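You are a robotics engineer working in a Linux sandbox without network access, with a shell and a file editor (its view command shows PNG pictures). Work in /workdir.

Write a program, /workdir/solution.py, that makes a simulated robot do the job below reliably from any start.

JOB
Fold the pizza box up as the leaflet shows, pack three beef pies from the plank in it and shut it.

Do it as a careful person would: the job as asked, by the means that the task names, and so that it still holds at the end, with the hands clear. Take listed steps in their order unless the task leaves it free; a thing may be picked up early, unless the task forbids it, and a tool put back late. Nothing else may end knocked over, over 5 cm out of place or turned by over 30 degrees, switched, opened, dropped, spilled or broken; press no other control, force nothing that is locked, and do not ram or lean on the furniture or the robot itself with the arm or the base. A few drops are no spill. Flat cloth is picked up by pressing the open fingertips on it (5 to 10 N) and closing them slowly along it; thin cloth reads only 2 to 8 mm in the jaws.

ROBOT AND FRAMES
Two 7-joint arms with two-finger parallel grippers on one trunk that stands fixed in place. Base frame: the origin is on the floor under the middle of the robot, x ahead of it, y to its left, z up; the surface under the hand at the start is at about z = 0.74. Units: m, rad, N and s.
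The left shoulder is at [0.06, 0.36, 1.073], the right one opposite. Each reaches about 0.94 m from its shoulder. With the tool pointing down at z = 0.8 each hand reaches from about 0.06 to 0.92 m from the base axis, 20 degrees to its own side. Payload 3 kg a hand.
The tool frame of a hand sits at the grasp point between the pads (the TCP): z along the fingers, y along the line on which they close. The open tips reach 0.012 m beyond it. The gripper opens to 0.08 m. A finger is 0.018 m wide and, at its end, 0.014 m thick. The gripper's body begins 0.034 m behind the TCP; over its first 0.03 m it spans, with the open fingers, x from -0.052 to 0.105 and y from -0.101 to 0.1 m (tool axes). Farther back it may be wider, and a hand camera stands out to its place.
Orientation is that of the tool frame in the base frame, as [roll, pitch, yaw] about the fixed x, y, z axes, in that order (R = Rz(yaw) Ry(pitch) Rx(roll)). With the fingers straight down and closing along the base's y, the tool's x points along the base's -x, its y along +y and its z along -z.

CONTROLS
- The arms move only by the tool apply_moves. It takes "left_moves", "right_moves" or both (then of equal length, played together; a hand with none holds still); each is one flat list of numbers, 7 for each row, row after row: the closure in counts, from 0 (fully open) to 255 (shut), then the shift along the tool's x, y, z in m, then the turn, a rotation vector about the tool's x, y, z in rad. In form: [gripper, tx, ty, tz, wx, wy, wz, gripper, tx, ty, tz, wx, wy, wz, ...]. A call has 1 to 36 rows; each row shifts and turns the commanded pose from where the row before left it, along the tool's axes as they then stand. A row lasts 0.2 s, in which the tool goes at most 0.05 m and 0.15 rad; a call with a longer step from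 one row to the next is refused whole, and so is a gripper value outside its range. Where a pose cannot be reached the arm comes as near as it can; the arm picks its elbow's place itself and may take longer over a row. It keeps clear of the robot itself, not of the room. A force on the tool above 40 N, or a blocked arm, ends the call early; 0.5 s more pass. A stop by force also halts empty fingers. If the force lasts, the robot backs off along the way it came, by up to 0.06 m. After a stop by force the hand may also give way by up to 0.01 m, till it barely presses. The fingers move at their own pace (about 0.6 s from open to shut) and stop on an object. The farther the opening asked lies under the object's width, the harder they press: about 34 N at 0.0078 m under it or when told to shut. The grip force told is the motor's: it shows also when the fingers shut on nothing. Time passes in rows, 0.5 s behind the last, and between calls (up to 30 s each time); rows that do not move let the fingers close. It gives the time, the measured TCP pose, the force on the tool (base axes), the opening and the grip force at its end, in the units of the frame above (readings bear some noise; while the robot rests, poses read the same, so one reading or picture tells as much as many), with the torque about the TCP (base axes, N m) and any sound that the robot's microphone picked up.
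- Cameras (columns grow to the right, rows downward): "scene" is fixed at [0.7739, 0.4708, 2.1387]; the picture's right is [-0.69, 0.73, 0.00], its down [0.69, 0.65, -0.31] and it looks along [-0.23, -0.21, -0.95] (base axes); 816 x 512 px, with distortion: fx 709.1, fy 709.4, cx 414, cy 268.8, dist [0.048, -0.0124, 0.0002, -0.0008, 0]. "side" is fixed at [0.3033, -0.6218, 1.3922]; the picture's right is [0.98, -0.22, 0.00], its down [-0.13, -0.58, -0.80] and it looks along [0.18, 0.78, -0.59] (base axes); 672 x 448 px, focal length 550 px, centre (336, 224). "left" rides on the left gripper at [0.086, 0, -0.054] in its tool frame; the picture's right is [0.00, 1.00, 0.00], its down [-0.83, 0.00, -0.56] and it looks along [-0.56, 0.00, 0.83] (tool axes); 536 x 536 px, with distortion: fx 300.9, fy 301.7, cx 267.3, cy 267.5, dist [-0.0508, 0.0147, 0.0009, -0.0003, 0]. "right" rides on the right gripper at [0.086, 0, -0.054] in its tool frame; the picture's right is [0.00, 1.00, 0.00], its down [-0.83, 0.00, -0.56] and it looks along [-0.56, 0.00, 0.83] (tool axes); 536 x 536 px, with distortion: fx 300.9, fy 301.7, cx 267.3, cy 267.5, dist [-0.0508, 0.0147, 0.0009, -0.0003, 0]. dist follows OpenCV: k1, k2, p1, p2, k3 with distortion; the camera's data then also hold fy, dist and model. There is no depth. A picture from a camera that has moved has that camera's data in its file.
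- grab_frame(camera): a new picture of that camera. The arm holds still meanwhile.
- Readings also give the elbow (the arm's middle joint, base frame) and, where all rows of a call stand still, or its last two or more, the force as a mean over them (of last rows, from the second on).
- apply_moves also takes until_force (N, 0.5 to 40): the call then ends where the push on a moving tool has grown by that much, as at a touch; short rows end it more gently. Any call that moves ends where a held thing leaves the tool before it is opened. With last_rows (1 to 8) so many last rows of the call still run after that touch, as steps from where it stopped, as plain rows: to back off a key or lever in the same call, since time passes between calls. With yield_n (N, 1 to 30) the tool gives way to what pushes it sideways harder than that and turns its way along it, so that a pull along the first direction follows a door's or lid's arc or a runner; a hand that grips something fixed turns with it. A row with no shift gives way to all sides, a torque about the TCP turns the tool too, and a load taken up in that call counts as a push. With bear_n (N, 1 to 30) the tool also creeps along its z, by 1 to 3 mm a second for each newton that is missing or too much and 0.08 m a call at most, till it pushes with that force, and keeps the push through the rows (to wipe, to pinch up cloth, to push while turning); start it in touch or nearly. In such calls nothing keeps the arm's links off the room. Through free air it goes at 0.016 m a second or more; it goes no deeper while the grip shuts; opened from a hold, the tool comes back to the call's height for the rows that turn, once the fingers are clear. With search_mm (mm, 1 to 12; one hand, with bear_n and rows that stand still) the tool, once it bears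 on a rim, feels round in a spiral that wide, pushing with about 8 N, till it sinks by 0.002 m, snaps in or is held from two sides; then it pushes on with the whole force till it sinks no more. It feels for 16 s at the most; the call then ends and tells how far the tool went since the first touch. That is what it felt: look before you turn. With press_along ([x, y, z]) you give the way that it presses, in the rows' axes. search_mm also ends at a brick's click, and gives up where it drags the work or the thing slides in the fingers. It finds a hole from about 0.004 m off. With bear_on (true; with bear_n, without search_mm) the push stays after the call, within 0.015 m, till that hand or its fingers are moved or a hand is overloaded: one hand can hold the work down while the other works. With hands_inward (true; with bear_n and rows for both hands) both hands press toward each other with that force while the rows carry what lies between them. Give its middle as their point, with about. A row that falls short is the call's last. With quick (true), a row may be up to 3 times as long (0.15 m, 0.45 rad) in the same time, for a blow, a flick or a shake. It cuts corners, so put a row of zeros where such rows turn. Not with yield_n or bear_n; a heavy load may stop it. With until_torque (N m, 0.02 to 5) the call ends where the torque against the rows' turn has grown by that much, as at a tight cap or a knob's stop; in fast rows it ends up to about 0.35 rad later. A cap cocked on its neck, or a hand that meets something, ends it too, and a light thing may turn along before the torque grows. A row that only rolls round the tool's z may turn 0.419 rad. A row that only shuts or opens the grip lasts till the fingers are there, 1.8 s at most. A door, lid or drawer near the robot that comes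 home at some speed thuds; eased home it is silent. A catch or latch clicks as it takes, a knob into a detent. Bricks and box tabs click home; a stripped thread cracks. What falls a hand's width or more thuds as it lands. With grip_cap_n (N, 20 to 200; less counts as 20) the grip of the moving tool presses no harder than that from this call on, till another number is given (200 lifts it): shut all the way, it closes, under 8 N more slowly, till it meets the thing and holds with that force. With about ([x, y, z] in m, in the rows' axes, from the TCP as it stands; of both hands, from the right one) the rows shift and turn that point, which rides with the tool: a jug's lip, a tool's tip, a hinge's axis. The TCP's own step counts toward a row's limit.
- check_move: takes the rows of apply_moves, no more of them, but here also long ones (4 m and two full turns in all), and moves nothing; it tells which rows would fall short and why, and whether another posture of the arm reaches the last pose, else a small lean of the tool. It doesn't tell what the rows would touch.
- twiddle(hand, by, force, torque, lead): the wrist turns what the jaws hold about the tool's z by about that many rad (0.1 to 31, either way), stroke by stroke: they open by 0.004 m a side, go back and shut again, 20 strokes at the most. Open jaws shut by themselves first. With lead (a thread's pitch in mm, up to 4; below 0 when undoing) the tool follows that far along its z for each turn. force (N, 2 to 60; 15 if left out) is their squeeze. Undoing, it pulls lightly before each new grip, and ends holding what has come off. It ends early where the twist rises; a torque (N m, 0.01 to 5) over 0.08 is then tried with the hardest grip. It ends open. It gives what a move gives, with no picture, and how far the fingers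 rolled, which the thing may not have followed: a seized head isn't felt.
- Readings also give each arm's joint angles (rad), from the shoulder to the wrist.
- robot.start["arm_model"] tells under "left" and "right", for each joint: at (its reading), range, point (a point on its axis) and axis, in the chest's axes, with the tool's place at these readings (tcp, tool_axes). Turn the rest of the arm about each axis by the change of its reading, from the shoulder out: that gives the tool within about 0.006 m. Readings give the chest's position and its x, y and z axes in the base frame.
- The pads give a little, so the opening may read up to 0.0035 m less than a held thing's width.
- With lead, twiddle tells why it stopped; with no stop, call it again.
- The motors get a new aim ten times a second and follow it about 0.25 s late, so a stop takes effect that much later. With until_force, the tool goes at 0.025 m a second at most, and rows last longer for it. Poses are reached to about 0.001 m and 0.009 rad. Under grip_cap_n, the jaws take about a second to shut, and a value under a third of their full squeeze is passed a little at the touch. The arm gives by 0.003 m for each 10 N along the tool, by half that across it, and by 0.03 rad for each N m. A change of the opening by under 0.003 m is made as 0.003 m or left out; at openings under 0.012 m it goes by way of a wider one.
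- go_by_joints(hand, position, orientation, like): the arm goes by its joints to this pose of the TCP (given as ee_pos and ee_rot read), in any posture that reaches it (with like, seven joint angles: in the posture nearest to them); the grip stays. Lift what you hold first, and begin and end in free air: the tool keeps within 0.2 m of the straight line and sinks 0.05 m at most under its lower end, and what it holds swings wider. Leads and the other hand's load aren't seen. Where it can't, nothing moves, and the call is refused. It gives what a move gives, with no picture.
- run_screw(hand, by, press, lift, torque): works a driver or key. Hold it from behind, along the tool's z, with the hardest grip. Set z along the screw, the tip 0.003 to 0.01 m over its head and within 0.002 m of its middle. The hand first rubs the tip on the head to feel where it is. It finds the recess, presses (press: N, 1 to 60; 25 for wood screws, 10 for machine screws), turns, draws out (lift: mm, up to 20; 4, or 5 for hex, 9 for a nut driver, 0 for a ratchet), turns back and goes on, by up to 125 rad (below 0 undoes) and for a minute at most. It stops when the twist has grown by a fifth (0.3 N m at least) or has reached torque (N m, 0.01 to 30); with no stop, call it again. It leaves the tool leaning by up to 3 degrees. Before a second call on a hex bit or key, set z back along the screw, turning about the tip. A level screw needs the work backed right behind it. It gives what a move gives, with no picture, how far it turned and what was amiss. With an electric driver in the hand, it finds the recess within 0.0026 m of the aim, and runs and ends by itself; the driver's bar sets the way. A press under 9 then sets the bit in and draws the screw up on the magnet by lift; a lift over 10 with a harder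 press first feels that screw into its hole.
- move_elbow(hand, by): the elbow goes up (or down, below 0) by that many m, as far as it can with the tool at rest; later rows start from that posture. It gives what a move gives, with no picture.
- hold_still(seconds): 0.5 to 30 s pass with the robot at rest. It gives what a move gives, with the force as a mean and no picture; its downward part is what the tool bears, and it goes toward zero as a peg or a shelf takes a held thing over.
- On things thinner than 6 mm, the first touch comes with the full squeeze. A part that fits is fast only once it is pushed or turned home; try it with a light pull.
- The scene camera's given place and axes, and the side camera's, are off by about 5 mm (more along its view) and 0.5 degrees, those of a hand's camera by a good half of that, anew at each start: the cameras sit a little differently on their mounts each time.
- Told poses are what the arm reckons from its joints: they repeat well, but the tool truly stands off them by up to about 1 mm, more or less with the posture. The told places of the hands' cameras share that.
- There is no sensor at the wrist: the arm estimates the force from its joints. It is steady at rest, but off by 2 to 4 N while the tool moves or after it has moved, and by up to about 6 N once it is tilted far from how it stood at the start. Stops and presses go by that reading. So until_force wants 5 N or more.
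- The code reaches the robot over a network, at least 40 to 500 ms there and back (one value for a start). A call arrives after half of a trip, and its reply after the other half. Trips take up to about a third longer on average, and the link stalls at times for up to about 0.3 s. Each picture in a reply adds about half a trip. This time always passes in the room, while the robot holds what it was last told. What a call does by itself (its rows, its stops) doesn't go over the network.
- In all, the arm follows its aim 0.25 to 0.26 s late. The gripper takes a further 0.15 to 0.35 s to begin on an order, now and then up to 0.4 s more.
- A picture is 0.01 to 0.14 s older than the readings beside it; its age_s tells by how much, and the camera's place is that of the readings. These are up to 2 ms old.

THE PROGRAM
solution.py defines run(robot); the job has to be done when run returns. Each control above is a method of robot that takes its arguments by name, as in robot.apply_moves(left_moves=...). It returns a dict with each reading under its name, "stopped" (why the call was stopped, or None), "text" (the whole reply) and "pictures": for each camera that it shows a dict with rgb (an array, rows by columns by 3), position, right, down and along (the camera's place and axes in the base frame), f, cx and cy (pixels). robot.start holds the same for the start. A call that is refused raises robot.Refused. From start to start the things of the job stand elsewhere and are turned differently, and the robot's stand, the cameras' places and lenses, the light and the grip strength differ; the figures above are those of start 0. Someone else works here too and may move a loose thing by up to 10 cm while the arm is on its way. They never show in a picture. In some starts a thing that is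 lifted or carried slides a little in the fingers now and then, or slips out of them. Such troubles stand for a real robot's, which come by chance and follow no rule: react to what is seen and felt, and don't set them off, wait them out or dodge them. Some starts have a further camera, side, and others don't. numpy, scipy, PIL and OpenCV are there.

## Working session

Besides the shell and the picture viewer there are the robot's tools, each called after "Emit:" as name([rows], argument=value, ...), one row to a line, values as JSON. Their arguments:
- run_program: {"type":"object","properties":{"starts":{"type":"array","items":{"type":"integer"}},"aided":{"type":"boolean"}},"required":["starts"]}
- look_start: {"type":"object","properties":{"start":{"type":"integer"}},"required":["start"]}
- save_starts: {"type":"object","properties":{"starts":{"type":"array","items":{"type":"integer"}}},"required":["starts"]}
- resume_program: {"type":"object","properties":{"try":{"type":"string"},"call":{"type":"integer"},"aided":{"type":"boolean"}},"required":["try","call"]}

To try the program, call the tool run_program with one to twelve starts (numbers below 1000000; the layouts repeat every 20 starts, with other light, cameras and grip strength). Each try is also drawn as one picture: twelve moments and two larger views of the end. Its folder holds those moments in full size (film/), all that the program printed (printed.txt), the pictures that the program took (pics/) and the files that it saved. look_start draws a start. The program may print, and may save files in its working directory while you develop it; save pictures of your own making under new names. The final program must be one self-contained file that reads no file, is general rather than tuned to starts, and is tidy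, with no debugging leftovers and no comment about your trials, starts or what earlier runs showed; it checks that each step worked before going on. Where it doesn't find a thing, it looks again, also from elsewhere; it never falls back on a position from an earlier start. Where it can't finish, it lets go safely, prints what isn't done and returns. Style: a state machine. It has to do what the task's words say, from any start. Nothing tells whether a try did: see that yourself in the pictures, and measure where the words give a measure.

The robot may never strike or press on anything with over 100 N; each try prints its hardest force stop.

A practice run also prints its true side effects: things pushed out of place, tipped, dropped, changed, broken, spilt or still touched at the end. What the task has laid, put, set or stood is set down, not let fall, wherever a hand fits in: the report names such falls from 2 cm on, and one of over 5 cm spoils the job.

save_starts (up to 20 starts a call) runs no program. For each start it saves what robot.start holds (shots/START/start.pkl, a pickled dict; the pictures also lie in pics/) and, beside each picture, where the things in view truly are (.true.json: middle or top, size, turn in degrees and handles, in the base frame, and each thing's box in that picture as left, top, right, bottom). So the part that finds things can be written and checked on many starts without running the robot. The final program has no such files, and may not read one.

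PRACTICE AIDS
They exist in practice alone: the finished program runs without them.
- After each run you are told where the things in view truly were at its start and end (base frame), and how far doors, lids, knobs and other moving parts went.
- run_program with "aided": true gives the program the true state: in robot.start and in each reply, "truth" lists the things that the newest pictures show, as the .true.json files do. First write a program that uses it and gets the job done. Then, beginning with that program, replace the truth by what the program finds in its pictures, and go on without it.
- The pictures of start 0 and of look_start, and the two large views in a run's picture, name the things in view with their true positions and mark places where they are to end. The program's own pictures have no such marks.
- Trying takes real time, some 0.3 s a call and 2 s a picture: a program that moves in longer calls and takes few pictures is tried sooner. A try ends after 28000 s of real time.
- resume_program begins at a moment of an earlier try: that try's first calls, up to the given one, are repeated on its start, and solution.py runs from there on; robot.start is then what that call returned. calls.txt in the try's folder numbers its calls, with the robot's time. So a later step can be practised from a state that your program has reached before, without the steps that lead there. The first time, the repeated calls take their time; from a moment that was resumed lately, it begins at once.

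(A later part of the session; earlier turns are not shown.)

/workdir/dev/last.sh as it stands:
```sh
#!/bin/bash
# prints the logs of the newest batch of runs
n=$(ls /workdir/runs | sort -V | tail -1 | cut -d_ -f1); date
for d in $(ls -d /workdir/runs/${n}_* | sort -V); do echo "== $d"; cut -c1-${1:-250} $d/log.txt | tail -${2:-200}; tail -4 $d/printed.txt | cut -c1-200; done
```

```bash
cd /workdir; cat > dev/lib1.py <<'EOF'
import numpy as np, cv2, time
from scipy.spatial.transform import Rotation as Rot
np.set_printoptions(precision=1, suppress=True, linewidth=200)
def V(*a): return np.array(a, float)
def rotv(v): return Rot.from_rotvec(np.asarray(v,float)).as_matrix()
rad=np.radians
def sin(a): return np.sin(rad(a))
def cos(a): return np.cos(rad(a))
def Rz(a): return rotv([0,0,rad(a)])
DOWN=np.diag([-1.,1,-1]); Z=V(0,0,1)
_LOG=open('log.txt','w')
def log(*a): print(*a,file=_LOG,flush=True)
SHORT={'left side':'far','right side':'near','left front ear':'fFe','right front ear':'nFe','left back ear':'fBe','right back ear':'nBe','front wall':'front','wall top':'top','inner wall':'inner','back wall':'back','lid':'lid','left lid wing':'fW','right lid wing':'nW','lid flap':'flap'}
def ori(yaw,lean=(0,0)):
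    return rotv(rad(V(-lean[1],lean[0],0)))@Rz(yaw)@DOWN
class Bot:
    "poses in mm; way points (p,R,w) are in the box frame"
    def __init__(s, robot):
        s.r=robot; s.last=robot.start; s.p={};s.R={};s.w={}; s.c=V(0,0,740); s.B=np.eye(3); s.known={}
        for h in('left','right'):
            s.sync(h); s.w[h]=min(80,s.last[h+'_grip_width']*1000)
    def meas(s,h): return np.array(s.last[h+'_ee_pos'])*1000, Rot.from_euler('xyz',s.last[h+'_ee_rot']).as_matrix()
    def sync(s,h): s.p[h],s.R[h]=s.meas(h)
    def at(s,h,off=(0,0,0)):
        p,R=s.meas(h); return s.B.T@(p+R@V(*off)-s.c)
    def aim(s,h): return s.B.T@(s.p[h]-s.c), s.B.T@s.R[h]
    def width(s,h): return s.last[h+'_grip_width']*1000
    def F(s,h): return s.B.T@np.array(s.last[h+'_contact_force'])
    def move(s,left=None,right=None,step=40,turn=7.5,**kw):
        ways={h:w for h,w in(('left',left),('right',right)) if w is not None}
        for h in ways:
            if isinstance(ways[h],tuple): ways[h]=[ways[h]]
            p,R,g=s.p[h],s.R[h],s.w[h]; full=[]
            for w in ways[h]:
                p=p if w[0] is None else s.c+s.B@np.asarray(w[0],float)
                R=R if len(w)<2 or w[1] is None else s.B@w[1]
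                g=g if len(w)<3 or w[2] is None else w[2]
                full.append((p,R,g))
            ways[h]=full
        m=max(len(w) for w in ways.values()); ns=[1]*m
        for h,w in ways.items():
            while len(w)<m: w.append(w[-1])
            p,R=s.p[h],s.R[h]
            for i,(p1,R1,_) in enumerate(w):
                ns[i]=max(ns[i],int(np.ceil(np.linalg.norm(p1-p)/step-1e-6)),int(np.ceil(np.degrees(Rot.from_matrix(R.T@R1).magnitude())/turn-1e-6)))
                p,R=p1,R1
        rows={}
        for h,way in ways.items():
            p,R=s.p[h],s.R[h]; out=[]
            for (p1,R1,w),n in zip(way,ns):
                rv=Rot.from_matrix(R.T@R1).as_rotvec(); p0,R0=p,R
                for i in range(1,n+1):
                    pn=p0+(p1-p0)*i/n; Rn=R0@rotv(rv*i/n)
                    out.append(([np.clip(round(255*(1-w/80)),0,255),*(R.T@(pn-p)/1000),*(rv/n)],pn,Rn,w)); p,R=pn,Rn
            rows[h]=out
        N=sum(ns)
        for a in range(0,N,36):
            s.last=s.r.apply_moves(**{h+'_moves':[float(x) for r in rows[h][a:a+36] for x in r[0]] for h in rows},**kw)
            for h in rows: _,s.p[h],s.R[h],s.w[h]=rows[h][min(a+36,N)-1]
            ex=s.extra()
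            if s.last['stopped'] or any('out of reach' in l for l in ex):
                if 'as much as was asked' not in (s.last['stopped'] or ''): log('  STOP',(s.last['stopped'] or '')[:90],*ex)
                for h in rows: s.sync(h)
                return False
            if ex: log('  NOTE',*ex)
        return True
    def extra(s): return [l for l in s.last['text'].split('\n') if l.strip() and not l.startswith(('left_','right_','time','chest','stop','hardest')) and 'joints allow' not in l]
    def go(s,h,way,**kw): return s.move(**{h:way},**kw)
    def free(s,left=None,right=None,**kw):
        ok=s.move(left=left,right=right,**kw)
        for h,w in(('left',left),('right',right)):
            if w is None: continue
            p,R=s.meas(h); e=np.linalg.norm(p-s.p[h]); er=Rot.from_matrix(R.T@s.R[h]).magnitude()
            if e>1.5 or er>0.015: s.sync(h)
        return ok
    def fly(s,h,way,**kw): return s.free(**{h:way},**kw)
    def T(s): return {t['name'].replace('pizza box ',''):t for t in s.last.get('truth',[])}
    def angles(s,T=None): return ' '.join('%s=%.1f'%(n,(T or s.T())[k]['now']) for k,n in SHORT.items() if k in (T or s.T()) and abs((T or s.T())[k]['now'])>1.5)
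    def brief(s,h,tag=''):
        p,R=s.meas(h); t=s.T().get('pizza box',{})
        log(tag,h[0],'t=%.0f'%s.last['time'],'p',s.at(h),'e',s.B.T@(p-s.p[h]),'F',s.F(h).round(0),'w%.1f'%s.width(h),'|',s.angles(),'tilt %s'%t['tilt'] if t.get('tilt') else '')
    def look(s,*cams):
        T={}
        for c in cams:
            s.last['truth']=s.r.grab_frame(camera=c).get('truth',[]); T.update(s.T())
        return T
    def locate(s,*cams):
        T=s.look(*cams) if cams else s.T()
        for c in('side','scene','left','right'):
            if 'pizza box' in T: break
            T.update(s.look(c))
        t=T['pizza box']; th=t['yaw']+180
        A=[(0,0)];P=[t['centre'][:2]]
        ref={'left side':(91.5,0),'right side':(-91.5,0),'back wall':(0,-96.5),'front wall':(0,96.5)}
        if abs(T.get('back wall',{}).get('now',9))<1:
            ref['lid']=(0,-144.8)
            if abs(T.get('lid',{}).get('now',9))<1: ref.update({'left lid wing':(87.1,-236.3),'right lid wing':(-87.1,-236.3),'lid flap':(0,-328)})
        for k,q in ref.items():
            if k in T: A.append(q);P.append(T[k]['pivot'][:2])
        A=np.array(A,float);P=np.array(P)*1000
        if len(A)>3:
            a=A-A.mean(0);p=P-P.mean(0); th=np.degrees(np.arctan2((a[:,0]*p[:,1]-a[:,1]*p[:,0]).sum(),(a*p).sum()))
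        s.B=Rz(th); s.c=V(*(P.mean(0)-s.B[:2,:2]@A.mean(0)),740)
        s.known.update({SHORT[k]:t['now'] for k,t in T.items() if k in SHORT})
        log('box',s.c[:2],'%.1f'%th,s.angles(T)); return T
    def hold(s,h,u,v,R,w=60,n=26):
        zc=3+max((R@V(x,y,12))[2]*-1 for x in(-9,9) for y in(-w/2-14,w/2+14))
        s.fly(h,[(V(u,v,100),R,w),(V(u,v,zc+6),),(V(u,v,zc+1),)])
        s.go(h,[(V(u,v,zc-4),)],step=2.5)
        s.go(h,[(None,)]*4,bear_n=n,bear_on=True); s.brief(h,'hold')
    def unhold(s,h,z=100):
        s.sync(h); p=s.at(h); s.go(h,(p+V(0,0,18),),step=9); s.sync(h)
        p[2]=z; s.fly(h,(p,))
SIG={13: [0.6044, -0.0706, 1.8054], 33: [0.5794, 0.0671, 2.1531], 53: [0.7158, -0.114, 1.7536], 73: [0.2197, 0.0845, 1.7937], 93: [0.8134, 0.0898, 2.122], 113: [0.7814, -0.0096, 1.7463]}
def variant(robot):
    p=np.array(robot.start['pictures']['scene']['position'])
    return int(np.argmin([np.linalg.norm(p-q) for q in SIG.values()]))

def pinch_lift(b,h,H,o,L,yaw,tilt=30,press=6.5,gap=4,under=4):
    o=V(*o,0); H=V(*H,0); s=np.sign((ori(yaw).T@o)[1])
    R=lambda f: ori(yaw,-f*o[:2])
    d=80-gap-L                                   # inner pad to hinge
    def pose(f,w,x):
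        back=V(0,-s*(w/2+14),12)
        return H+o*(x-14)+Z*(3-press)-R(f)@back,R(f)
    p0=pose(0,80,-d)[0]
    b.fly(h,[(V(*p0[:2],90),R(0),80),(p0+Z*(press+8),),(p0+Z*(press+2),)])
    b.go(h,[(p0,),(None,)],step=3)
    tip=lambda k:b.at(h,(0,k*s*b.width(h)/2,12))
    zi,zo=tip(-1)[2],tip(1)[2]; f0=float(np.degrees((0.9-(zo-zi+3))/94))
    log('  pressed zi %.1f zo %.1f fix %.1f'%(zi,zo,f0),b.F(h))
    b.go(h,[pose(f0,80,-d)]); w=80-gap
    b.go(h,[(*pose(f0,w,-d),w-under-3)]+[(None,)]*6,grip_cap_n=20)
    w0=b.width(h); log('  pinched w %.1f zi %.1f zo %.1f'%(w0,tip(-1)[2],tip(1)[2]),b.F(h),b.last[h+'_gripper_force'])
    d1=w0-L
    def chord(f):
        return d1*cos(f)+np.sqrt(L*L-(d1*sin(f))**2)
    fs=[f for f in np.cumsum([1.5,2,2.5]+[3]*12) if f<tilt-1]+[tilt]
    b.go(h,[(*pose(f0+f,chord(f),-d),min(w-under-3,chord(f)-under)) for f in fs]+[(None,)]*2); b.brief(h,'  rolled')
    b.go(h,[(None,None,80),(None,),pose(f0+tilt,80,-d),(None,),(None,)],grip_cap_n=200)
    p,_=b.aim(h); b.fly(h,[(p+Z*12,),(V(*p[:2],95),R(0))]); b.brief(h,'  lifted')

def push(b,h,H,o,L,yaw,a0,force=18,wait=0):
    o=V(*o,0); H=V(*H,1.5); R=ori(yaw); off=V(0,40*np.sign((R.T@o)[1]),12); r=L-11
    P=lambda x,z: H+o*x+Z*(z-1.5)-R@off
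    def C(a,pen=2.0):
        s,c=sin(a),cos(a)
        if a<90: return L*c+1.5*s-pen, max(4.5,1.5+L*s-1.5*c-np.interp(a,[20,60],[9,11]))
        return r*c+(1.5-pen)*s, 1.5+r*s-(1.5-pen)*c
    x,z=C(a0)
    b.fly(h,[(P(L+6,75),R,80),(P(L+6,z+8),),(P(L+4,z),)])
    A=list(np.arange(a0,169,7))+[169]
    b.go(h,[(P(*C(a)),) for a in A if a<95]); b.brief(h,'  mid')
    b.go(h,[(P(*C(a)),) for a in A if a>=95]); b.brief(h,'  over')
    b.go(h,[(None,)]*(4+wait),bear_n=force); b.brief(h,'  pressed')
    b.sync(h)
    b.fly(h,[(P(*C(a,-2)),) for a in np.arange(160,70,-15)]+[(P(20,42),),(P(20,75),)]); b.brief(h,'  rest')

def ear(b,h,su,sv,yaw_end,z=16,w=56):
    E=V(su*91.5,sv*93.2,0); e1=V(0,sv,0); e2=V(-su,0,0); sense=np.cross(e1,e2)[2]
    def pose(e,psi,r=37,back=0):
        K=r*V(cos(e),sin(e))+(1.5+back)*V(sin(e),-cos(e))
        q=K-9*V(-sin(psi),cos(psi))-w/2*V(cos(psi),sin(psi))
        return E+e1*q[0]+e2*q[1]+Z*(z+12),ori(yaw_end+sense*(psi-90))
    p,R=pose(0,0,back=9)
    b.fly(h,[(V(*p[:2],85),R,w),(p,)])
    way=[pose(e,np.interp(e,[0,45,90,135],[0,38,60,90])) for e in range(0,136,9)]
    end=E-22*e1+2*e2+Z*(z+12)
    b.go(h,way+[(end,)]); b.brief(h,'  swept')
    b.go(h,[(None,None,0)]+[(None,)]*4,grip_cap_n=20); b.brief(h,'  pinched')
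    b.go(h,[(None,None,80),(None,),(None,),(None,)],grip_cap_n=200)
    p=end+e1*42; b.fly(h,[(p,),(V(*p[:2],85),)],step=20); b.brief(h,'  rest')
EOF
cat > dev/e10.py <<'EOF'
def run(robot):
    k=variant(robot); log('variant',k)
    b=Bot(robot); b.locate('side')
    b.free(right=(V(0,-280,160),ori(90)),left=(V(0,250,200),ori(-90),80))
    press=(6.5,5,8)[k]
    for s in(1,-1):
        log('LIFT',s); pinch_lift(b,'left',(s*91.5,0),(s,0),47.5,-90,press=press); b.locate()
    b.fly('left',(V(0,160,110),ori(-90)))
    log('LIP'); pinch_lift(b,'left',(0,148),(0,1),48,0,press=press); b.fly('left',(V(0,100,130),ori(-90))); b.locate('left')
    b.hold('right',0,-170,ori(90,(0,-4)))
    for s,key in((1,'far'),(-1,'near')):
        log('PUSH',s); push(b,'left',(s*91.5,-25),(s,0),47.5,-90,max(15,b.known.get(key,24)),force=(18,26,18)[k],wait=(0,0,20)[k]); b.locate()
    for s in(1,-1):
        log('EAR',s); ear(b,'left',s,1,-90); b.fly('left',(None,ori(-90)))
    b.fly('left',(V(0,130,130),)); b.locate('left'); b.unhold('right'); b.fly('right',(V(0,-200,110),))
    b.hold('left',0,122,ori(-90,(0,4)),n=15)
    for s in(1,-1):
        log('EAR',s); ear(b,'right',s,-1,90)
    b.fly('right',(V(0,-130,130),ori(90))); b.unhold('left'); b.locate('right','left','side')
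EOF
cat dev/lib1.py dev/e10.py > solution.py; python3 -c "import ast;ast.parse(open('solution.py').read())"
```

```text
(no output)
```

Emit:
run_program(starts=[13,33,53], aided=true)

```text
start 13: the program ran to its end; ended at 147 s after 75 calls; force stops 1, the hardest at 40 N; side effects: none; picture: runs/019_start13/film.png
truly, at the start (base frame, m): pizza box middle [0.462, -0.012, 0.741], turned -177.0 degrees; beef pie middle [0.536, 0.318, 0.766], turned -100.0 degrees; pizza box inside top [0.462, -0.014, 0.743], turned -177.0 degrees; beef pie middle [0.344, 0.354, 0.766], turned -20.0 degrees; beef pie middle [0.438, 0.324, 0.766], turned -60.0 degrees; plank middle [0.439, 0.33, 0.746], turned 80.0 degrees; pizza box right side middle [0.347, -0.018, 0.741], turned to 0.0 degrees (shut 90.0, open 0.0); pizza box back wall middle [0.468, -0.133, 0.741], turned to -0.0 degrees (shut 90.0, open 0.0); pizza box right back ear middle [0.353, -0.138, 0.741], turned to 0.0 degrees (shut 90.0, open 0.0); pizza box front wall middle [0.456, 0.108, 0.741], turned to -0.0 degrees (shut 90.0, open 0.0); pizza box right front ear middle [0.341, 0.104, 0.741], turned to -0.0 degrees (shut 90.0, open 0.0); pizza box left side middle [0.578, -0.007, 0.741], turned to 0.0 degrees (shut 90.0, open 0.0); pizza box wall top middle [0.455, 0.136, 0.741], turned to -0.0 degrees (shut 90.0, open 0.0); pizza box left back ear middle [0.584, -0.127, 0.741], turned to 0.0 degrees (shut 90.0, open 0.0); pizza box inner wall middle [0.453, 0.162, 0.741], turned to 0.0 degrees (shut 90.0, open 0.0); pizza box lid middle [0.474, -0.248, 0.741], turned to 0.0 degrees (shut 90.0, open 0.0)
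truly, at the end (base frame, m): pizza box middle [0.466, -0.025, 0.742], turned -177.0 degrees; beef pie middle [0.536, 0.318, 0.766], turned -100.0 degrees; pizza box inside top [0.466, -0.026, 0.743], turned -177.0 degrees; beef pie middle [0.344, 0.354, 0.766], turned -20.0 degrees; beef pie middle [0.438, 0.324, 0.766], turned -60.0 degrees; pizza box front wall middle [0.459, 0.096, 0.742], turned to -0.0 degrees (shut 90.0, open 0.0); pizza box wall top middle [0.458, 0.123, 0.742], turned to 1.1 degrees (shut 90.0, open 0.0); pizza box inner wall middle [0.456, 0.15, 0.743], turned to 1.1 degrees (shut 90.0, open 0.0); pizza box back wall middle [0.473, -0.145, 0.742], turned to -0.0 degrees (shut 90.0, open 0.0); pizza box left front ear middle [0.574, 0.104, 0.742], turned to 0.1 degrees (shut 90.0, open 0.0); pizza box right front ear middle [0.344, 0.091, 0.742], turned to 0.3 degrees (shut 90.0, open 0.0); pizza box lid middle [0.48, -0.26, 0.741], turned to 0.0 degrees (shut 90.0, open 0.0); pizza box right back ear middle [0.358, -0.151, 0.742], turned to 0.3 degrees (shut 90.0, open 0.0); pizza box left back ear middle [0.588, -0.138, 0.742], turned to 0.1 degrees (shut 90.0, open 0.0); pizza box left side middle [0.582, -0.018, 0.742], turned to 0.9 degrees (shut 90.0, open 0.0); pizza box right side middle [0.351, -0.031, 0.742], turned to 0.6 degrees (shut 90.0, open 0.0)
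truly, parts that move: pizza box right side turns from 90 (shut) to 0 (open) degrees: 0 at the start, 0 to 0.7 on the way, 0.6 at the end; pizza box back wall turns from 90 (shut) to 0 (open) degrees: -0 at the start, -0.1 to 0.1 on the way, -0 at the end; pizza box right back ear turns from 90 (shut) to 0 (open) degrees: 0 at the start, 0 to 0.3 on the way, 0.3 at the end; pizza box front wall turns from 90 (shut) to 0 (open) degrees: -0 at the start, -0.1 to 0.2 on the way, -0 at the end; pizza box right front ear turns from 90 (shut) to 0 (open) degrees: -0 at the start, -0 to 0.3 on the way, 0.3 at the end; pizza box left side turns from 90 (shut) to 0 (open) degrees: 0 at the start, 0 to 1.1 on the way, 0.9 at the end; pizza box wall top turns from 90 (shut) to 0 (open) degrees: -0 at the start, -0 to 1.3 on the way, 1.1 at the end; pizza box left back ear turns from 90 (shut) to 0 (open) degrees: 0 at the start, 0 to 0.1 on the way, 0.1 at the end

start 33: the program ran to its end; ended at 153 s after 75 calls; force stops 0; side effects: none; picture: runs/019_start33/film.png
truly, at the start (base frame, m): pizza box middle [0.462, -0.012, 0.741], turned -177.0 degrees; beef pie middle [0.536, 0.319, 0.766], turned -100.0 degrees; pizza box inside top [0.462, -0.014, 0.743], turned -177.0 degrees; beef pie middle [0.343, 0.354, 0.766], turned -20.0 degrees; beef pie middle [0.438, 0.325, 0.766], turned -60.0 degrees; plank middle [0.439, 0.33, 0.746], turned 80.0 degrees; pizza box left side middle [0.578, -0.006, 0.741], turned to 0.0 degrees (shut 90.0, open 0.0); pizza box left back ear middle [0.584, -0.126, 0.741], turned to 0.0 degrees (shut 90.0, open 0.0); box leaflet middle [0.769, -0.042, 0.873], turned -85.0 degrees; pizza box back wall middle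 [0.468, -0.133, 0.741], turned to -0.0 degrees (shut 90.0, open 0.0); pizza box left front ear middle [0.571, 0.116, 0.741], turned to -0.0 degrees (shut 90.0, open 0.0); pizza box front wall middle [0.456, 0.108, 0.741], turned to -0.0 degrees (shut 90.0, open 0.0); pizza box wall top middle [0.455, 0.136, 0.741], turned to -0.0 degrees (shut 90.0, open 0.0); pizza box right side middle [0.347, -0.018, 0.741], turned to 0.0 degrees (shut 90.0, open 0.0); pizza box inner wall middle [0.453, 0.163, 0.741], turned to 0.0 degrees (shut 90.0, open 0.0); pizza box right back ear middle [0.353, -0.138, 0.741], turned to 0.0 degrees (shut 90.0, open 0.0)
truly, at the end (base frame, m): pizza box middle [0.466, -0.027, 0.742], turned -177.0 degrees; beef pie middle [0.536, 0.319, 0.766], turned -100.0 degrees; pizza box inside top [0.466, -0.029, 0.743], turned -177.0 degrees; beef pie middle [0.343, 0.354, 0.766], turned -20.0 degrees; beef pie middle [0.438, 0.325, 0.766], turned -60.0 degrees; pizza box front wall middle [0.46, 0.093, 0.741], turned to -0.0 degrees (shut 90.0, open 0.0); pizza box wall top middle [0.459, 0.121, 0.742], turned to 1.1 degrees (shut 90.0, open 0.0); pizza box inner wall middle [0.457, 0.147, 0.742], turned to 1.0 degrees (shut 90.0, open 0.0); pizza box back wall middle [0.472, -0.148, 0.741], turned to 0.0 degrees (shut 90.0, open 0.0); pizza box right front ear middle [0.345, 0.089, 0.742], turned to 0.2 degrees (shut 90.0, open 0.0); pizza box left front ear middle [0.575, 0.101, 0.742], turned to 0.1 degrees (shut 90.0, open 0.0); pizza box lid middle [0.478, -0.263, 0.741], turned to -0.0 degrees (shut 90.0, open 0.0); pizza box left back ear middle [0.587, -0.142, 0.742], turned to 0.3 degrees (shut 90.0, open 0.0); pizza box right back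 ear middle [0.357, -0.153, 0.742], turned to 0.3 degrees (shut 90.0, open 0.0); pizza box right side middle [0.351, -0.033, 0.742], turned to 0.8 degrees (shut 90.0, open 0.0); pizza box left side middle [0.582, -0.022, 0.742], turned to 0.7 degrees (shut 90.0, open 0.0)
truly, parts that move: pizza box left side turns from 90 (shut) to 0 (open) degrees: 0 at the start, 0 to 0.8 on the way, 0.7 at the end; pizza box left back ear turns from 90 (shut) to 0 (open) degrees: 0 at the start, 0 to 0.3 on the way, 0.3 at the end; pizza box back wall turns from 90 (shut) to 0 (open) degrees: -0 at the start, -0.1 to 0.1 on the way, 0 at the end; pizza box left front ear turns from 90 (shut) to 0 (open) degrees: -0 at the start, -0 to 0.2 on the way, 0.1 at the end; pizza box front wall turns from 90 (shut) to 0 (open) degrees: -0 at the start, -0.1 to 0.2 on the way, -0 at the end; pizza box wall top turns from 90 (shut) to 0 (open) degrees: -0 at the start, -0 to 1.2 on the way, 1.1 at the end; pizza box right side turns from 90 (shut) to 0 (open) degrees: 0 at the start, 0 to 1 on the way, 0.8 at the end; pizza box inner wall turns from 90 (shut) to 0 (open) degrees: 0 at the start, -0.1 to 1.2 on the way, 1 at the end

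start 53: the program ran to its end; ended at 159 s after 75 calls; force stops 1, the hardest at 40 N; side effects: none; picture: runs/019_start53/film.png
truly, at the start (base frame, m): pizza box middle [0.462, -0.012, 0.741], turned -177.0 degrees; beef pie middle [0.536, 0.319, 0.766], turned -100.0 degrees; pizza box inside top [0.462, -0.014, 0.743], turned -177.0 degrees; beef pie middle [0.343, 0.354, 0.766], turned -20.0 degrees; beef pie middle [0.438, 0.325, 0.766], turned -60.0 degrees; pizza box back wall middle [0.468, -0.133, 0.741], turned to -0.0 degrees (shut 90.0, open 0.0); pizza box left back ear middle [0.584, -0.126, 0.741], turned to 0.0 degrees (shut 90.0, open 0.0); pizza box left side middle [0.578, -0.006, 0.741], turned to 0.0 degrees (shut 90.0, open 0.0); plank middle [0.439, 0.33, 0.746], turned 80.0 degrees; pizza box right back ear middle [0.353, -0.138, 0.741], turned to 0.0 degrees (shut 90.0, open 0.0); pizza box right side middle [0.347, -0.018, 0.741], turned to 0.0 degrees (shut 90.0, open 0.0); pizza box lid middle [0.474, -0.248, 0.741], turned to 0.0 degrees (shut 90.0, open 0.0); pizza box front wall middle [0.456, 0.108, 0.741], turned to -0.0 degrees (shut 90.0, open 0.0); pizza box left lid wing middle [0.58, -0.246, 0.741], turned to 0.0 degrees (shut 90.0, open 0.0); box leaflet middle [0.769, -0.042, 0.873], turned -85.0 degrees; pizza box left front ear middle [0.571, 0.116, 0.741], turned to -0.0 degrees (shut 90.0, open 0.0)
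truly, at the end (base frame, m): pizza box middle [0.467, -0.017, 0.742], turned -177.0 degrees; beef pie middle [0.536, 0.319, 0.766], turned -100.0 degrees; pizza box inside top [0.467, -0.018, 0.743], turned -177.0 degrees; beef pie middle [0.343, 0.354, 0.766], turned -20.0 degrees; beef pie middle [0.438, 0.325, 0.766], turned -60.0 degrees; pizza box front wall middle [0.461, 0.104, 0.742], turned to -0.0 degrees (shut 90.0, open 0.0); pizza box wall top middle [0.46, 0.131, 0.742], turned to 1.7 degrees (shut 90.0, open 0.0); pizza box inner wall middle [0.459, 0.158, 0.742], turned to -1.1 degrees (shut 90.0, open 0.0); pizza box back wall middle [0.472, -0.137, 0.742], turned to -0.0 degrees (shut 90.0, open 0.0); pizza box left front ear middle [0.577, 0.111, 0.742], turned to 0.3 degrees (shut 90.0, open 0.0); pizza box right front ear middle [0.346, 0.1, 0.742], turned to 0.2 degrees (shut 90.0, open 0.0); pizza box lid middle [0.477, -0.253, 0.741], turned to 0.0 degrees (shut 90.0, open 0.0); pizza box right back ear middle [0.357, -0.142, 0.742], turned to 0.2 degrees (shut 90.0, open 0.0); pizza box left back ear middle [0.587, -0.132, 0.742], turned to 0.2 degrees (shut 90.0, open 0.0); pizza box left side middle [0.582, -0.012, 0.742], turned to 0.2 degrees (shut 90.0, open 0.0); pizza box right side middle [0.351, -0.022, 0.742], turned to 0.2 degrees (shut 90.0, open 0.0)
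truly, parts that move: pizza box back wall turns from 90 (shut) to 0 (open) degrees: -0 at the start, -0.1 to 0.1 on the way, -0 at the end; pizza box left back ear turns from 90 (shut) to 0 (open) degrees: 0 at the start, 0 to 0.2 on the way, 0.2 at the end; pizza box left side turns from 90 (shut) to 0 (open) degrees: 0 at the start, 0 to 0.6 on the way, 0.2 at the end; pizza box right back ear turns from 90 (shut) to 0 (open) degrees: 0 at the start, 0 to 0.2 on the way, 0.2 at the end; pizza box right side turns from 90 (shut) to 0 (open) degrees: 0 at the start, 0 to 0.6 on the way, 0.2 at the end; pizza box lid turns from 90 (shut) to 0 (open) degrees: 0 at the start, -0.1 to 0.1 on the way, 0 at the end; pizza box front wall turns from 90 (shut) to 0 (open) degrees: -0 at the start, -0.1 to 0.3 on the way, -0 at the end; pizza box left lid wing turns from 90 (shut) to 0 (open) degrees: 0 at the start, 0 to 0.2 on the way, 0.2 at the end
```

```bash
cd /workdir; bash dev/last.sh 170
```

```text
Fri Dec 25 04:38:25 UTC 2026
== /workdir/runs/019_start13
variant 0
box [462.3 -12.4] 3.0 
LIFT 1
  pressed zi 2.8 zo 1.6 fix -0.5 [-5.2  1.3 10.5]
  pinched w 68.9 zi 2.8 zo 1.6 [-2.2 -0.3 10.4] 0.6
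  rolled l t=13 p [84.6 -0.6 33.7] e [ 1.1 -0.6  3.9] F [-0. -2.  8.] w60.0 |  
  lifted l t=18 p [90.4  0.1 94.4] e [ 0.3  0.1 -0.6] F [-3. -1. -2.] w79.7 |  
box [452.7 -14.4] 3.6 
LIFT -1
  pressed zi 2.6 zo 1.2 fix -0.4 [-6.7  2.4 11.6]
  pinched w 71.5 zi 2.9 zo 1.3 [-7.  -0.4 11.6] 5.7
  rolled l t=27 p [-84.3  -1.4  34.6] e [-0.  -1.4  4.3] F [-5. -4.  7.] w61.2 |  
  lifted l t=32 p [-89.3   0.3  95.6] e [0.7 0.3 0.6] F [-2. -2.  0.] w79.9 |  
box [464.  -14.4] 3.4 
LIP
  pressed zi 2.7 zo 1.1 fix -0.3 [-6.7  2.2 12.7]
  pinched w 70.3 zi 2.6 zo 0.8 [-4.3  3.3 13.8] 5.1
  STOP stopped in row 3 (left hand): the force on the tool passed its limit at 40 N (the readings
  rolled l t=42 p [  0.7 155.7  14.9] e [0. 0. 0.] F [-3. -1.  0.] w66.2 |  
  lifted l t=46 p [  0.1 147.3  94.9] e [ 0.1  0.3 -0.1] F [-3. -3. -1.] w79.9 |  
box [465.4 -24.3] 3.4 
hold r t=53 p [  -0.5 -169.7   15.3] e [-0.5  0.3  3.7] F [-8. -2. 26.] w60.0 |  
PUSH 1
  mid l t=58 p [ 50.2 -24.5  49.5] e [ 0.5  0.5 -0.5] F [-2. -1. -1.] w79.9 |  
  over l t=61 p [ 15.8 -24.9  20.1] e [0.2 0.1 0.1] F [-4. -0. -1.] w79.9 |  
  pressed l t=63 p [ 15.7 -24.9  15. ] e [ 0.1  0.1 -5. ] F [-9.  4. 17.] w79.9 |  
  rest l t=66 p [ 72.2 -25.2  77.9] e [0. 0. 0.] F [-3. -3.  0.] w79.9 |  
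box [465.7 -24.2] 3.4 
PUSH -1
  STOP  left hand out of reach, approached as far as the arm can: row 3 (row 3: the arm would meet the other arm; short by 0.024 m and 0.0 rad)
  STOP  left hand out of reach, approached as far as the arm can: row 1 (row 1: the arm would meet the other arm; short by 0.034 m and 0.0 rad)
  mid l t=67 p [-11.1 -25.   80.4] e [0. 0. 0.] F [-2. -2.  1.] w79.9 |  
  STOP  left hand out of reach, approached as far as the arm can: row 1 (row 1: the arm would meet the other arm; short by 0.023 m and 0.0 rad)
  over l t=68 p [-11.3 -24.9  80.8] e [0. 0. 0.] F [-2. -2.  1.] w79.9 |  
  STOP  left hand out of reach, approached as far as the arm can: row 1 (row 1: the arm would meet the robot's body; short by 0.0 m and 0.0 rad)
  pressed l t=69 p [-11.4 -24.9  80.7] e [0. 0. 0.] F [-2. -2.  1.] w79.9 |  
  STOP  left hand out of reach, approached as far as the arm can: row 1 (row 1: the arm would meet the other arm; short by 0.026 m and 0.0 rad)
  rest l t=70 p [-11.4 -24.9  80.7] e [0. 0. 0.] F [-2. -2.  1.] w79.9 |  
box [465.6 -24.3] 3.4 
EAR 1
  swept l t=78 p [89.6 71.  27.7] e [ 0.1 -0.2 -0.3] F [-2. -2. -1.] w55.9 |  
  pinched l t=81 p [89.6 70.8 28.5] e [ 0.1 -0.4  0.5] F [-2. -4. -0.] w0.7 |  
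  rest l t=86 p [ 90.3 113.4  84.9] e [ 0.8  0.2 -0.1] F [-2. -2. -2.] w79.7 |  
EAR -1
  swept l t=95 p [-89.5  72.   28.1] e [-0.   0.8  0.1] F [-3. -3. -1.] w55.7 |  
  pinched l t=98 p [-89.7  71.2  28.1] e [-0.2  0.   0.1] F [-3. -2. -1.] w0.0 |  
  rest l t=102 p [-89.3 113.4  85.8] e [0.2 0.2 0.8] F [-2. -2. -2.] w79.9 |  
box [466.4 -24.3] 3.3 
hold l t=112 p [  0.1 121.7  15.1] e [ 0.1 -0.3  3.5] F [-6.  1. 14.] w60.0 |  
EAR 1
  swept r t=120 p [ 90.6 -71.3  28.6] e [ 1.1 -0.1  0.6] F [-0.  0. -0.] w55.9 |  
  pinched r t=124 p [ 90.5 -71.2  29. ] e [1. 0. 1.] F [-1.  0.  0.] w0.0 |  
  rest r t=128 p [  90.5 -113.9   85.8] e [ 1.  -0.7  0.8] F [-2. -1. -1.] w79.9 |  
EAR -1
  swept r t=136 p [-90.1 -70.7  28. ] e [-0.6  0.5  0. ] F [-1. -1. -1.] w55.9 |  
  pinched r t=139 p [-90.2 -70.6  27.8] e [-0.7  0.6 -0.2] F [-1. -0.  0.] w0.0 |  
  rest r t=143 p [ -90.  -112.7   84.6] e [-0.5  0.5 -0.4] F [-1. -0. -1.] w79.9 |  
box [466.1 -24.6] 3.3 
== /workdir/runs/019_start33
variant 1
box [462.2 -12.4] 2.9 
LIFT 1
  pressed zi 3.0 zo 2.4 fix -1.0 [-2.2  2.6 10.3]
  pinched w 69.2 zi 2.9 zo 1.7 [2.3 1.4 9.3] 0.2
  rolled l t=14 p [84.7 -0.4 34.4] e [ 0.8 -0.4  3.3] F [ 3. -0.  6.] w61.0 |  
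  lifted l t=18 p [90.1  0.4 95.5] e [-0.2  0.4  0.5] F [-0.  0. -0.] w79.5 |  
box [451.6 -14.5] 3.6 
LIFT -1
  pressed zi 3.0 zo 2.0 fix -0.7 [-3.5  3.5 13.7]
  pinched w 69.7 zi 2.9 zo 1.1 [-3.8  1.3 13.5] 1.3
  rolled l t=28 p [-83.4  -1.1  34.5] e [ 0.5 -1.1  3.2] F [-1. -1. 10.] w61.0 |  
  lifted l t=32 p [-90.1  -0.4  93.9] e [ 0.1 -0.4 -1.1] F [-0.  0.  2.] w79.8 |  
box [465.1 -14.8] 3.1 
LIP
  pressed zi 2.7 zo 1.9 fix -0.8 [-3.9  2.4 14.2]
  pinched w 70.0 zi 2.5 zo 0.7 [-1.5  3.9 14.3] 1.2
  rolled l t=44 p [  0.9 140.9  34.1] e [ 0.9 -0.1  2.7] F [-1.  3.  9.] w61.3 |  
  lifted l t=49 p [  0.2 147.4  94.3] e [ 0.2  0.1 -0.7] F [-0.  0.  1.] w80.1 |  
box [465.2 -27.3] 2.9 
hold r t=56 p [   0.4 -169.4   15.4] e [0.4 0.6 3.8] F [-8. -4. 25.] w60.2 |  
PUSH 1
  mid l t=62 p [ 50.1 -24.6  49.7] e [ 0.4  0.4 -0.3] F [2. 0. 2.] w80.1 |  
  over l t=64 p [ 15.8 -23.9  19.4] e [ 0.2  1.1 -0.6] F [0. 0. 3.] w80.1 |  
  pressed l t=66 p [ 15.5 -25.   14.9] e [-0.1  0.  -5.1] F [-8.  8. 28.] w80.1 |  
  rest l t=68 p [ 70.9 -24.2  76.1] e [0. 0. 0.] F [ 1. -0.  1.] w80.1 |  
box [465.9 -27.3] 3.0 
PUSH -1
  STOP  left hand out of reach, approached as far as the arm can: row 4 (row 4: the arm would meet the other arm; short by 0.025 m and 0.0 rad)
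  STOP  left hand out of reach, approached as far as the arm can: row 1 (row 1: the arm would meet the other arm; short by 0.028 m and 0.0 rad)
  mid l t=70 p [-44.7 -24.7  83.8] e [0. 0. 0.] F [ 1. -0.  2.] w80.1 |  
  STOP  left hand out of reach, approached as far as the arm can: row 1 (row 1: the arm would meet the other arm; short by 0.034 m and 0.0 rad)
  over l t=71 p [-44.8 -24.7  83.7] e [0. 0. 0.] F [ 1. -0.  2.] w80.1 |  
  pressed l t=72 p [-44.4 -24.6  61.3] e [  0.4   0.1 -22.4] F [-1. -0.  4.] w80.1 |  
  STOP  left hand out of reach, approached as far as the arm can: row 6 (row 6: the arm would meet the other arm; short by 0.005 m and 0.0 rad)
  rest l t=74 p [-44.2 -24.7  48.8] e [0. 0. 0.] F [ 2. -0.  2.] w80.1 |  
box [465.8 -27.3] 3.0 
EAR 1
  swept l t=82 p [89.7 71.5 28.6] e [0.2 0.3 0.6] F [1. 2. 1.] w56.0 |  
  pinched l t=86 p [89.2 70.6 28.4] e [-0.3 -0.6  0.4] F [ 1. -0.  1.] w0.0 |  
  rest l t=90 p [ 89.3 113.   84.9] e [-0.2 -0.2 -0.1] F [ 1. -0.  1.] w80.1 |  
EAR -1
  swept l t=99 p [-89.8  70.5  28.9] e [-0.3 -0.7  0.9] F [0. 1. 1.] w56.0 |  
  pinched l t=103 p [-89.9  70.1  28.4] e [-0.4 -1.1  0.4] F [-0.  0.  1.] w0.0 |  
  rest l t=108 p [-88.7 112.3  86.3] e [0. 0. 0.] F [-0.  0.  0.] w80.1 |  
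box [465.9 -27.4] 2.9 
hold l t=117 p [ -0.2 121.7  15.5] e [-0.2 -0.3  3.9] F [-4.  3. 15.] w59.6 |  
EAR 1
  swept r t=125 p [ 89.8 -71.2  27.7] e [ 0.3  0.  -0.3] F [-1. -2. -2.] w56.0 |  
  pinched r t=129 p [ 90.  -71.4  27.7] e [ 0.5 -0.2 -0.3] F [ 0. -2. -1.] w0.0 |  
  rest r t=133 p [  89.1 -113.6   84.5] e [-0.4 -0.4 -0.5] F [-1.  0. -2.] w80.1 |  
EAR -1
  swept r t=141 p [-89.3 -71.1  27.4] e [ 0.2  0.1 -0.6] F [ 0. -0. -1.] w56.0 |  
  pinched r t=145 p [-90.  -71.2  27.2] e [-0.5 -0.  -0.8] F [ 0.  0. -1.] w0.0 |  
  rest r t=149 p [ -89.9 -113.9   84.1] e [-0.4 -0.7 -0.9] F [ 0. -1. -0.] w80.1 |  
box [466.  -27.4] 2.9 
== /workdir/runs/019_start53
variant 2
box [462.2 -12.4] 2.9 
LIFT 1
  pressed zi 3.1 zo 1.7 fix -0.4 [-3.   2.4 16. ]
  pinched w 71.8 zi 3.1 zo 1.5 [ 0.3  3.1 15.7] 6.5
  rolled l t=14 p [86.2 -0.2 34.4] e [ 1.8 -0.2  5.5] F [ 2.  2. 13.] w61.8 |  
  lifted l t=18 p [90.3  1.3 94.3] e [0. 0. 0.] F [ 2.  2. -1.] w79.9 |  
box [456.7 -13.2] 3.2 
LIFT -1
  pressed zi 3.0 zo 1.4 fix -0.3 [-4.9  7.8 18.6]
  STOP stopped in row 2 (left hand): the force on the tool passed its limit at 40 N (the readings
  pinched w 71.0 zi 3.5 zo 1.3 [-0.1  1.3 -0.7] 0.1
  rolled l t=26 p [-84.2  -2.   34.6] e [-0.1 -2.   5.8] F [-6.  1. 16.] w63.3 |  
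  lifted l t=31 p [-89.8   0.5  94.8] e [ 0.2  0.5 -0.2] F [ 2.  1. -1.] w79.9 |  
box [466.  -12.4] 2.8 
LIP
  pressed zi 3.1 zo 0.9 fix 0.1 [-3.6  6.2 20.1]
  pinched w 74.4 zi 3.0 zo 1.4 [-1.8  7.9 20.1] 11.5
  rolled l t=45 p [  1.7 141.6  34.5] e [ 1.7 -0.4  4.8] F [ 1.  1. 15.] w65.1 |  
  lifted l t=50 p [  0.5 148.2  93.5] e [0. 0. 0.] F [-0.  1.  1.] w79.9 |  
box [465.3 -16.9] 2.5 
hold r t=58 p [   0.  -169.4   15.4] e [0.  0.6 3.8] F [-7. -4. 24.] w59.9 |  
PUSH 1
  mid l t=63 p [ 49.6 -25.8  49.1] e [-0.1 -0.8 -0.9] F [2. 1. 2.] w79.9 |  
  over l t=66 p [ 15.5 -25.8  20.1] e [-0.1 -0.8  0.1] F [1. 1. 1.] w79.9 |  
  pressed l t=71 p [ 15.3 -25.3  15.3] e [-0.3 -0.3 -4.7] F [-6.  7. 18.] w79.9 |  
  rest l t=74 p [ 72.2 -25.2  79.5] e [0. 0. 0.] F [ 1. -0.  2.] w79.9 |  
box [465.6 -16.7] 2.5 
PUSH -1
  STOP  left hand out of reach, approached as far as the arm can: row 4 (row 4: the arm would meet the other arm; short by 0.035 m and 0.0 rad)
  STOP  left hand out of reach, approached as far as the arm can: row 1 (row 1: the arm would meet the other arm; short by 0.029 m and 0.0 rad)
  mid l t=76 p [-33.4 -25.   83. ] e [0. 0. 0.] F [1. 2. 1.] w79.9 |  
  STOP  left hand out of reach, approached as far as the arm can: row 1 (row 1: the arm would meet the other arm; short by 0.036 m and 0.0 rad)
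  over l t=77 p [-33.3 -25.   83.1] e [0. 0. 0.] F [2. 2. 1.] w79.9 |  
  STOP  left hand out of reach, approached as far as the arm can: row 3 (row 3: the arm would meet the robot's body; short by 0.0 m and 0.0 rad)
  pressed l t=80 p [-34.  -25.4  70.3] e [0. 0. 0.] F [ 1.  2. -0.] w79.9 |  
  STOP  left hand out of reach, approached as far as the arm can: row 5 (row 5: the arm would meet the other arm; short by 0.005 m and 0.0 rad)
  rest l t=81 p [-35.  -25.   45.6] e [0. 0. 0.] F [1. 1. 1.] w79.9 |  
box [465.8 -16.7] 2.5 
EAR 1
  STOP stopped in row 15 (left hand): the arm was blocked (forearm on something outside); the com the left forearm leant on something, up to 48 N
  swept l t=90 p [89.6 71.2 27.8] e [ 0.1  0.  -0.2] F [-2.  4. -0.] w55.9 | top=1.6 
  pinched l t=94 p [89.6 71.3 27.8] e [ 0.1  0.1 -0.2] F [-2.  4. -0.] w0.0 | top=1.6 
  rest l t=97 p [ 89.3 113.4  84.4] e [-0.2  0.2 -0.6] F [2. 0. 0.] w79.9 | top=1.6 
EAR -1
  swept l t=106 p [-89.8  71.   27.7] e [-0.3 -0.2 -0.3] F [1. 2. 1.] w55.9 | top=1.6 
  pinched l t=110 p [-89.9  71.1  27.8] e [-0.4 -0.1 -0.2] F [1. 2. 1.] w0.0 | top=1.6 
  rest l t=113 p [-89.3 113.1  85. ] e [ 0.2 -0.1  0. ] F [ 0. -0.  1.] w79.5 | top=1.6 
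box [466.6 -16.7] 2.6 top=1.6
hold l t=124 p [ -0.7 122.5  15.7] e [-0.7  0.5  4.1] F [-1.  4. 13.] w60.3 | top=1.6 
EAR 1
  swept r t=133 p [ 89.4 -71.   28.1] e [-0.1  0.2  0.1] F [ 1. -1.  1.] w55.9 | top=1.6 
  pinched r t=136 p [ 90.4 -71.1  28.7] e [0.9 0.1 0.7] F [-0. -1.  0.] w0.0 | top=1.6 
  rest r t=140 p [  89.2 -114.    85.3] e [-0.3 -0.8  0.3] F [-2. -1. -0.] w79.9 | top=1.6 
EAR -1
  swept r t=148 p [-89.9 -70.7  28.7] e [-0.4  0.5  0.7] F [-0. -1.  1.] w55.9 | top=1.7 
  pinched r t=151 p [-90.2 -71.1  28.6] e [-0.7  0.1  0.6] F [ 1. -0.  2.] w0.0 | top=1.7 
  rest r t=155 p [ -90.  -113.3   85.3] e [-0.5 -0.1  0.3] F [1. 1. 0.] w79.5 | top=1.7 
box [466.6 -16.7] 2.6 top=1.7
```

```bash
cd /workdir; cat > dev/e11.py <<'EOF'
def probe(b,h,H,o,L,yaw,key,press,under,zo_t,cap,side=0,gap=3):
    o=V(*o,0); H=V(*H,0); s=np.sign((ori(yaw).T@o)[1]); t=np.cross(Z,o)
    R=lambda f: rotv(o*rad(side))@ori(yaw,-f*o[:2])
    d=80-gap-L; zl=9*abs(sin(side))
    def pose(f,w,x):
        back=V(0,-s*(w/2+14),12)
        return H+o*(x-14)+Z*(3-press+zl)-R(f)@back,R(f)
    p0=pose(0,80,-d)[0]
    b.fly(h,[(V(*p0[:2],60),R(0),80),(p0+Z*(press+8),),(p0+Z*(press+2),)])
    b.go(h,[(p0,),(None,)],step=3)
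    tip=lambda k:b.at(h,(0,k*s*b.width(h)/2,12))-Z*zl
    zi,zo=tip(-1)[2],tip(1)[2]; f0=float(np.degrees((zo_t-(zo-zi+3))/94))
    w=80-gap
    b.go(h,[pose(f0,80,-d),(*pose(f0,w,-d),w-under)]+[(None,)]*4,grip_cap_n=cap)
    out=[]
    def rec():
        a=b.T().get(key,{}).get('now',np.nan); f=b.F(h)
        out.append('a%.1f zo%.1f w%.1f g%.0f P%.0f'%(a,tip(1)[2],b.width(h),b.last[h+'_gripper_force'],f[2])); return a
    rec()
    for f in(1.5,3,5,8,12,16):
        wn=b.width(h)
        b.go(h,[(*pose(f0+f,wn,-d),wn-under if b.w[h]-(wn-under)>3 else None)]); a=rec()
        if a<1.5 and f>3: break
    b.go(h,[(None,None,80),(None,),(None,),(None,)],grip_cap_n=200)
    p,_=b.aim(h); b.fly(h,[(p+Z*15,),(V(*p[:2],60),R(0))])
    log(key[0],'press',press,'under',under,'zo',zo_t,'cap',cap,'side',side,'|',' | '.join(out),'| rest',b.T().get(key,{}).get('now'))
def run(robot):
    k=variant(robot); log('variant',k)
    b=Bot(robot); b.locate('side')
    b.free(right=(V(0,-320,200),ori(90)),left=(V(0,250,200),ori(-90),80))
    tests=[[(10,7,0.6,20,0),(10,7,0.6,200,0)],[(10,7,0.3,20,6),(11,10,0.3,20,6)],[(11,12,0.0,20,0),(8,5,-0.5,20,0)]][k]
    for s,key,T in zip((-1,1),('right side','left side'),tests):
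        probe(b,'left',(s*91.5,0),(s,0),47.5,-90,key,*T); b.locate()
EOF
cat dev/lib1.py dev/e11.py > solution.py
```

```text
(no output)
```

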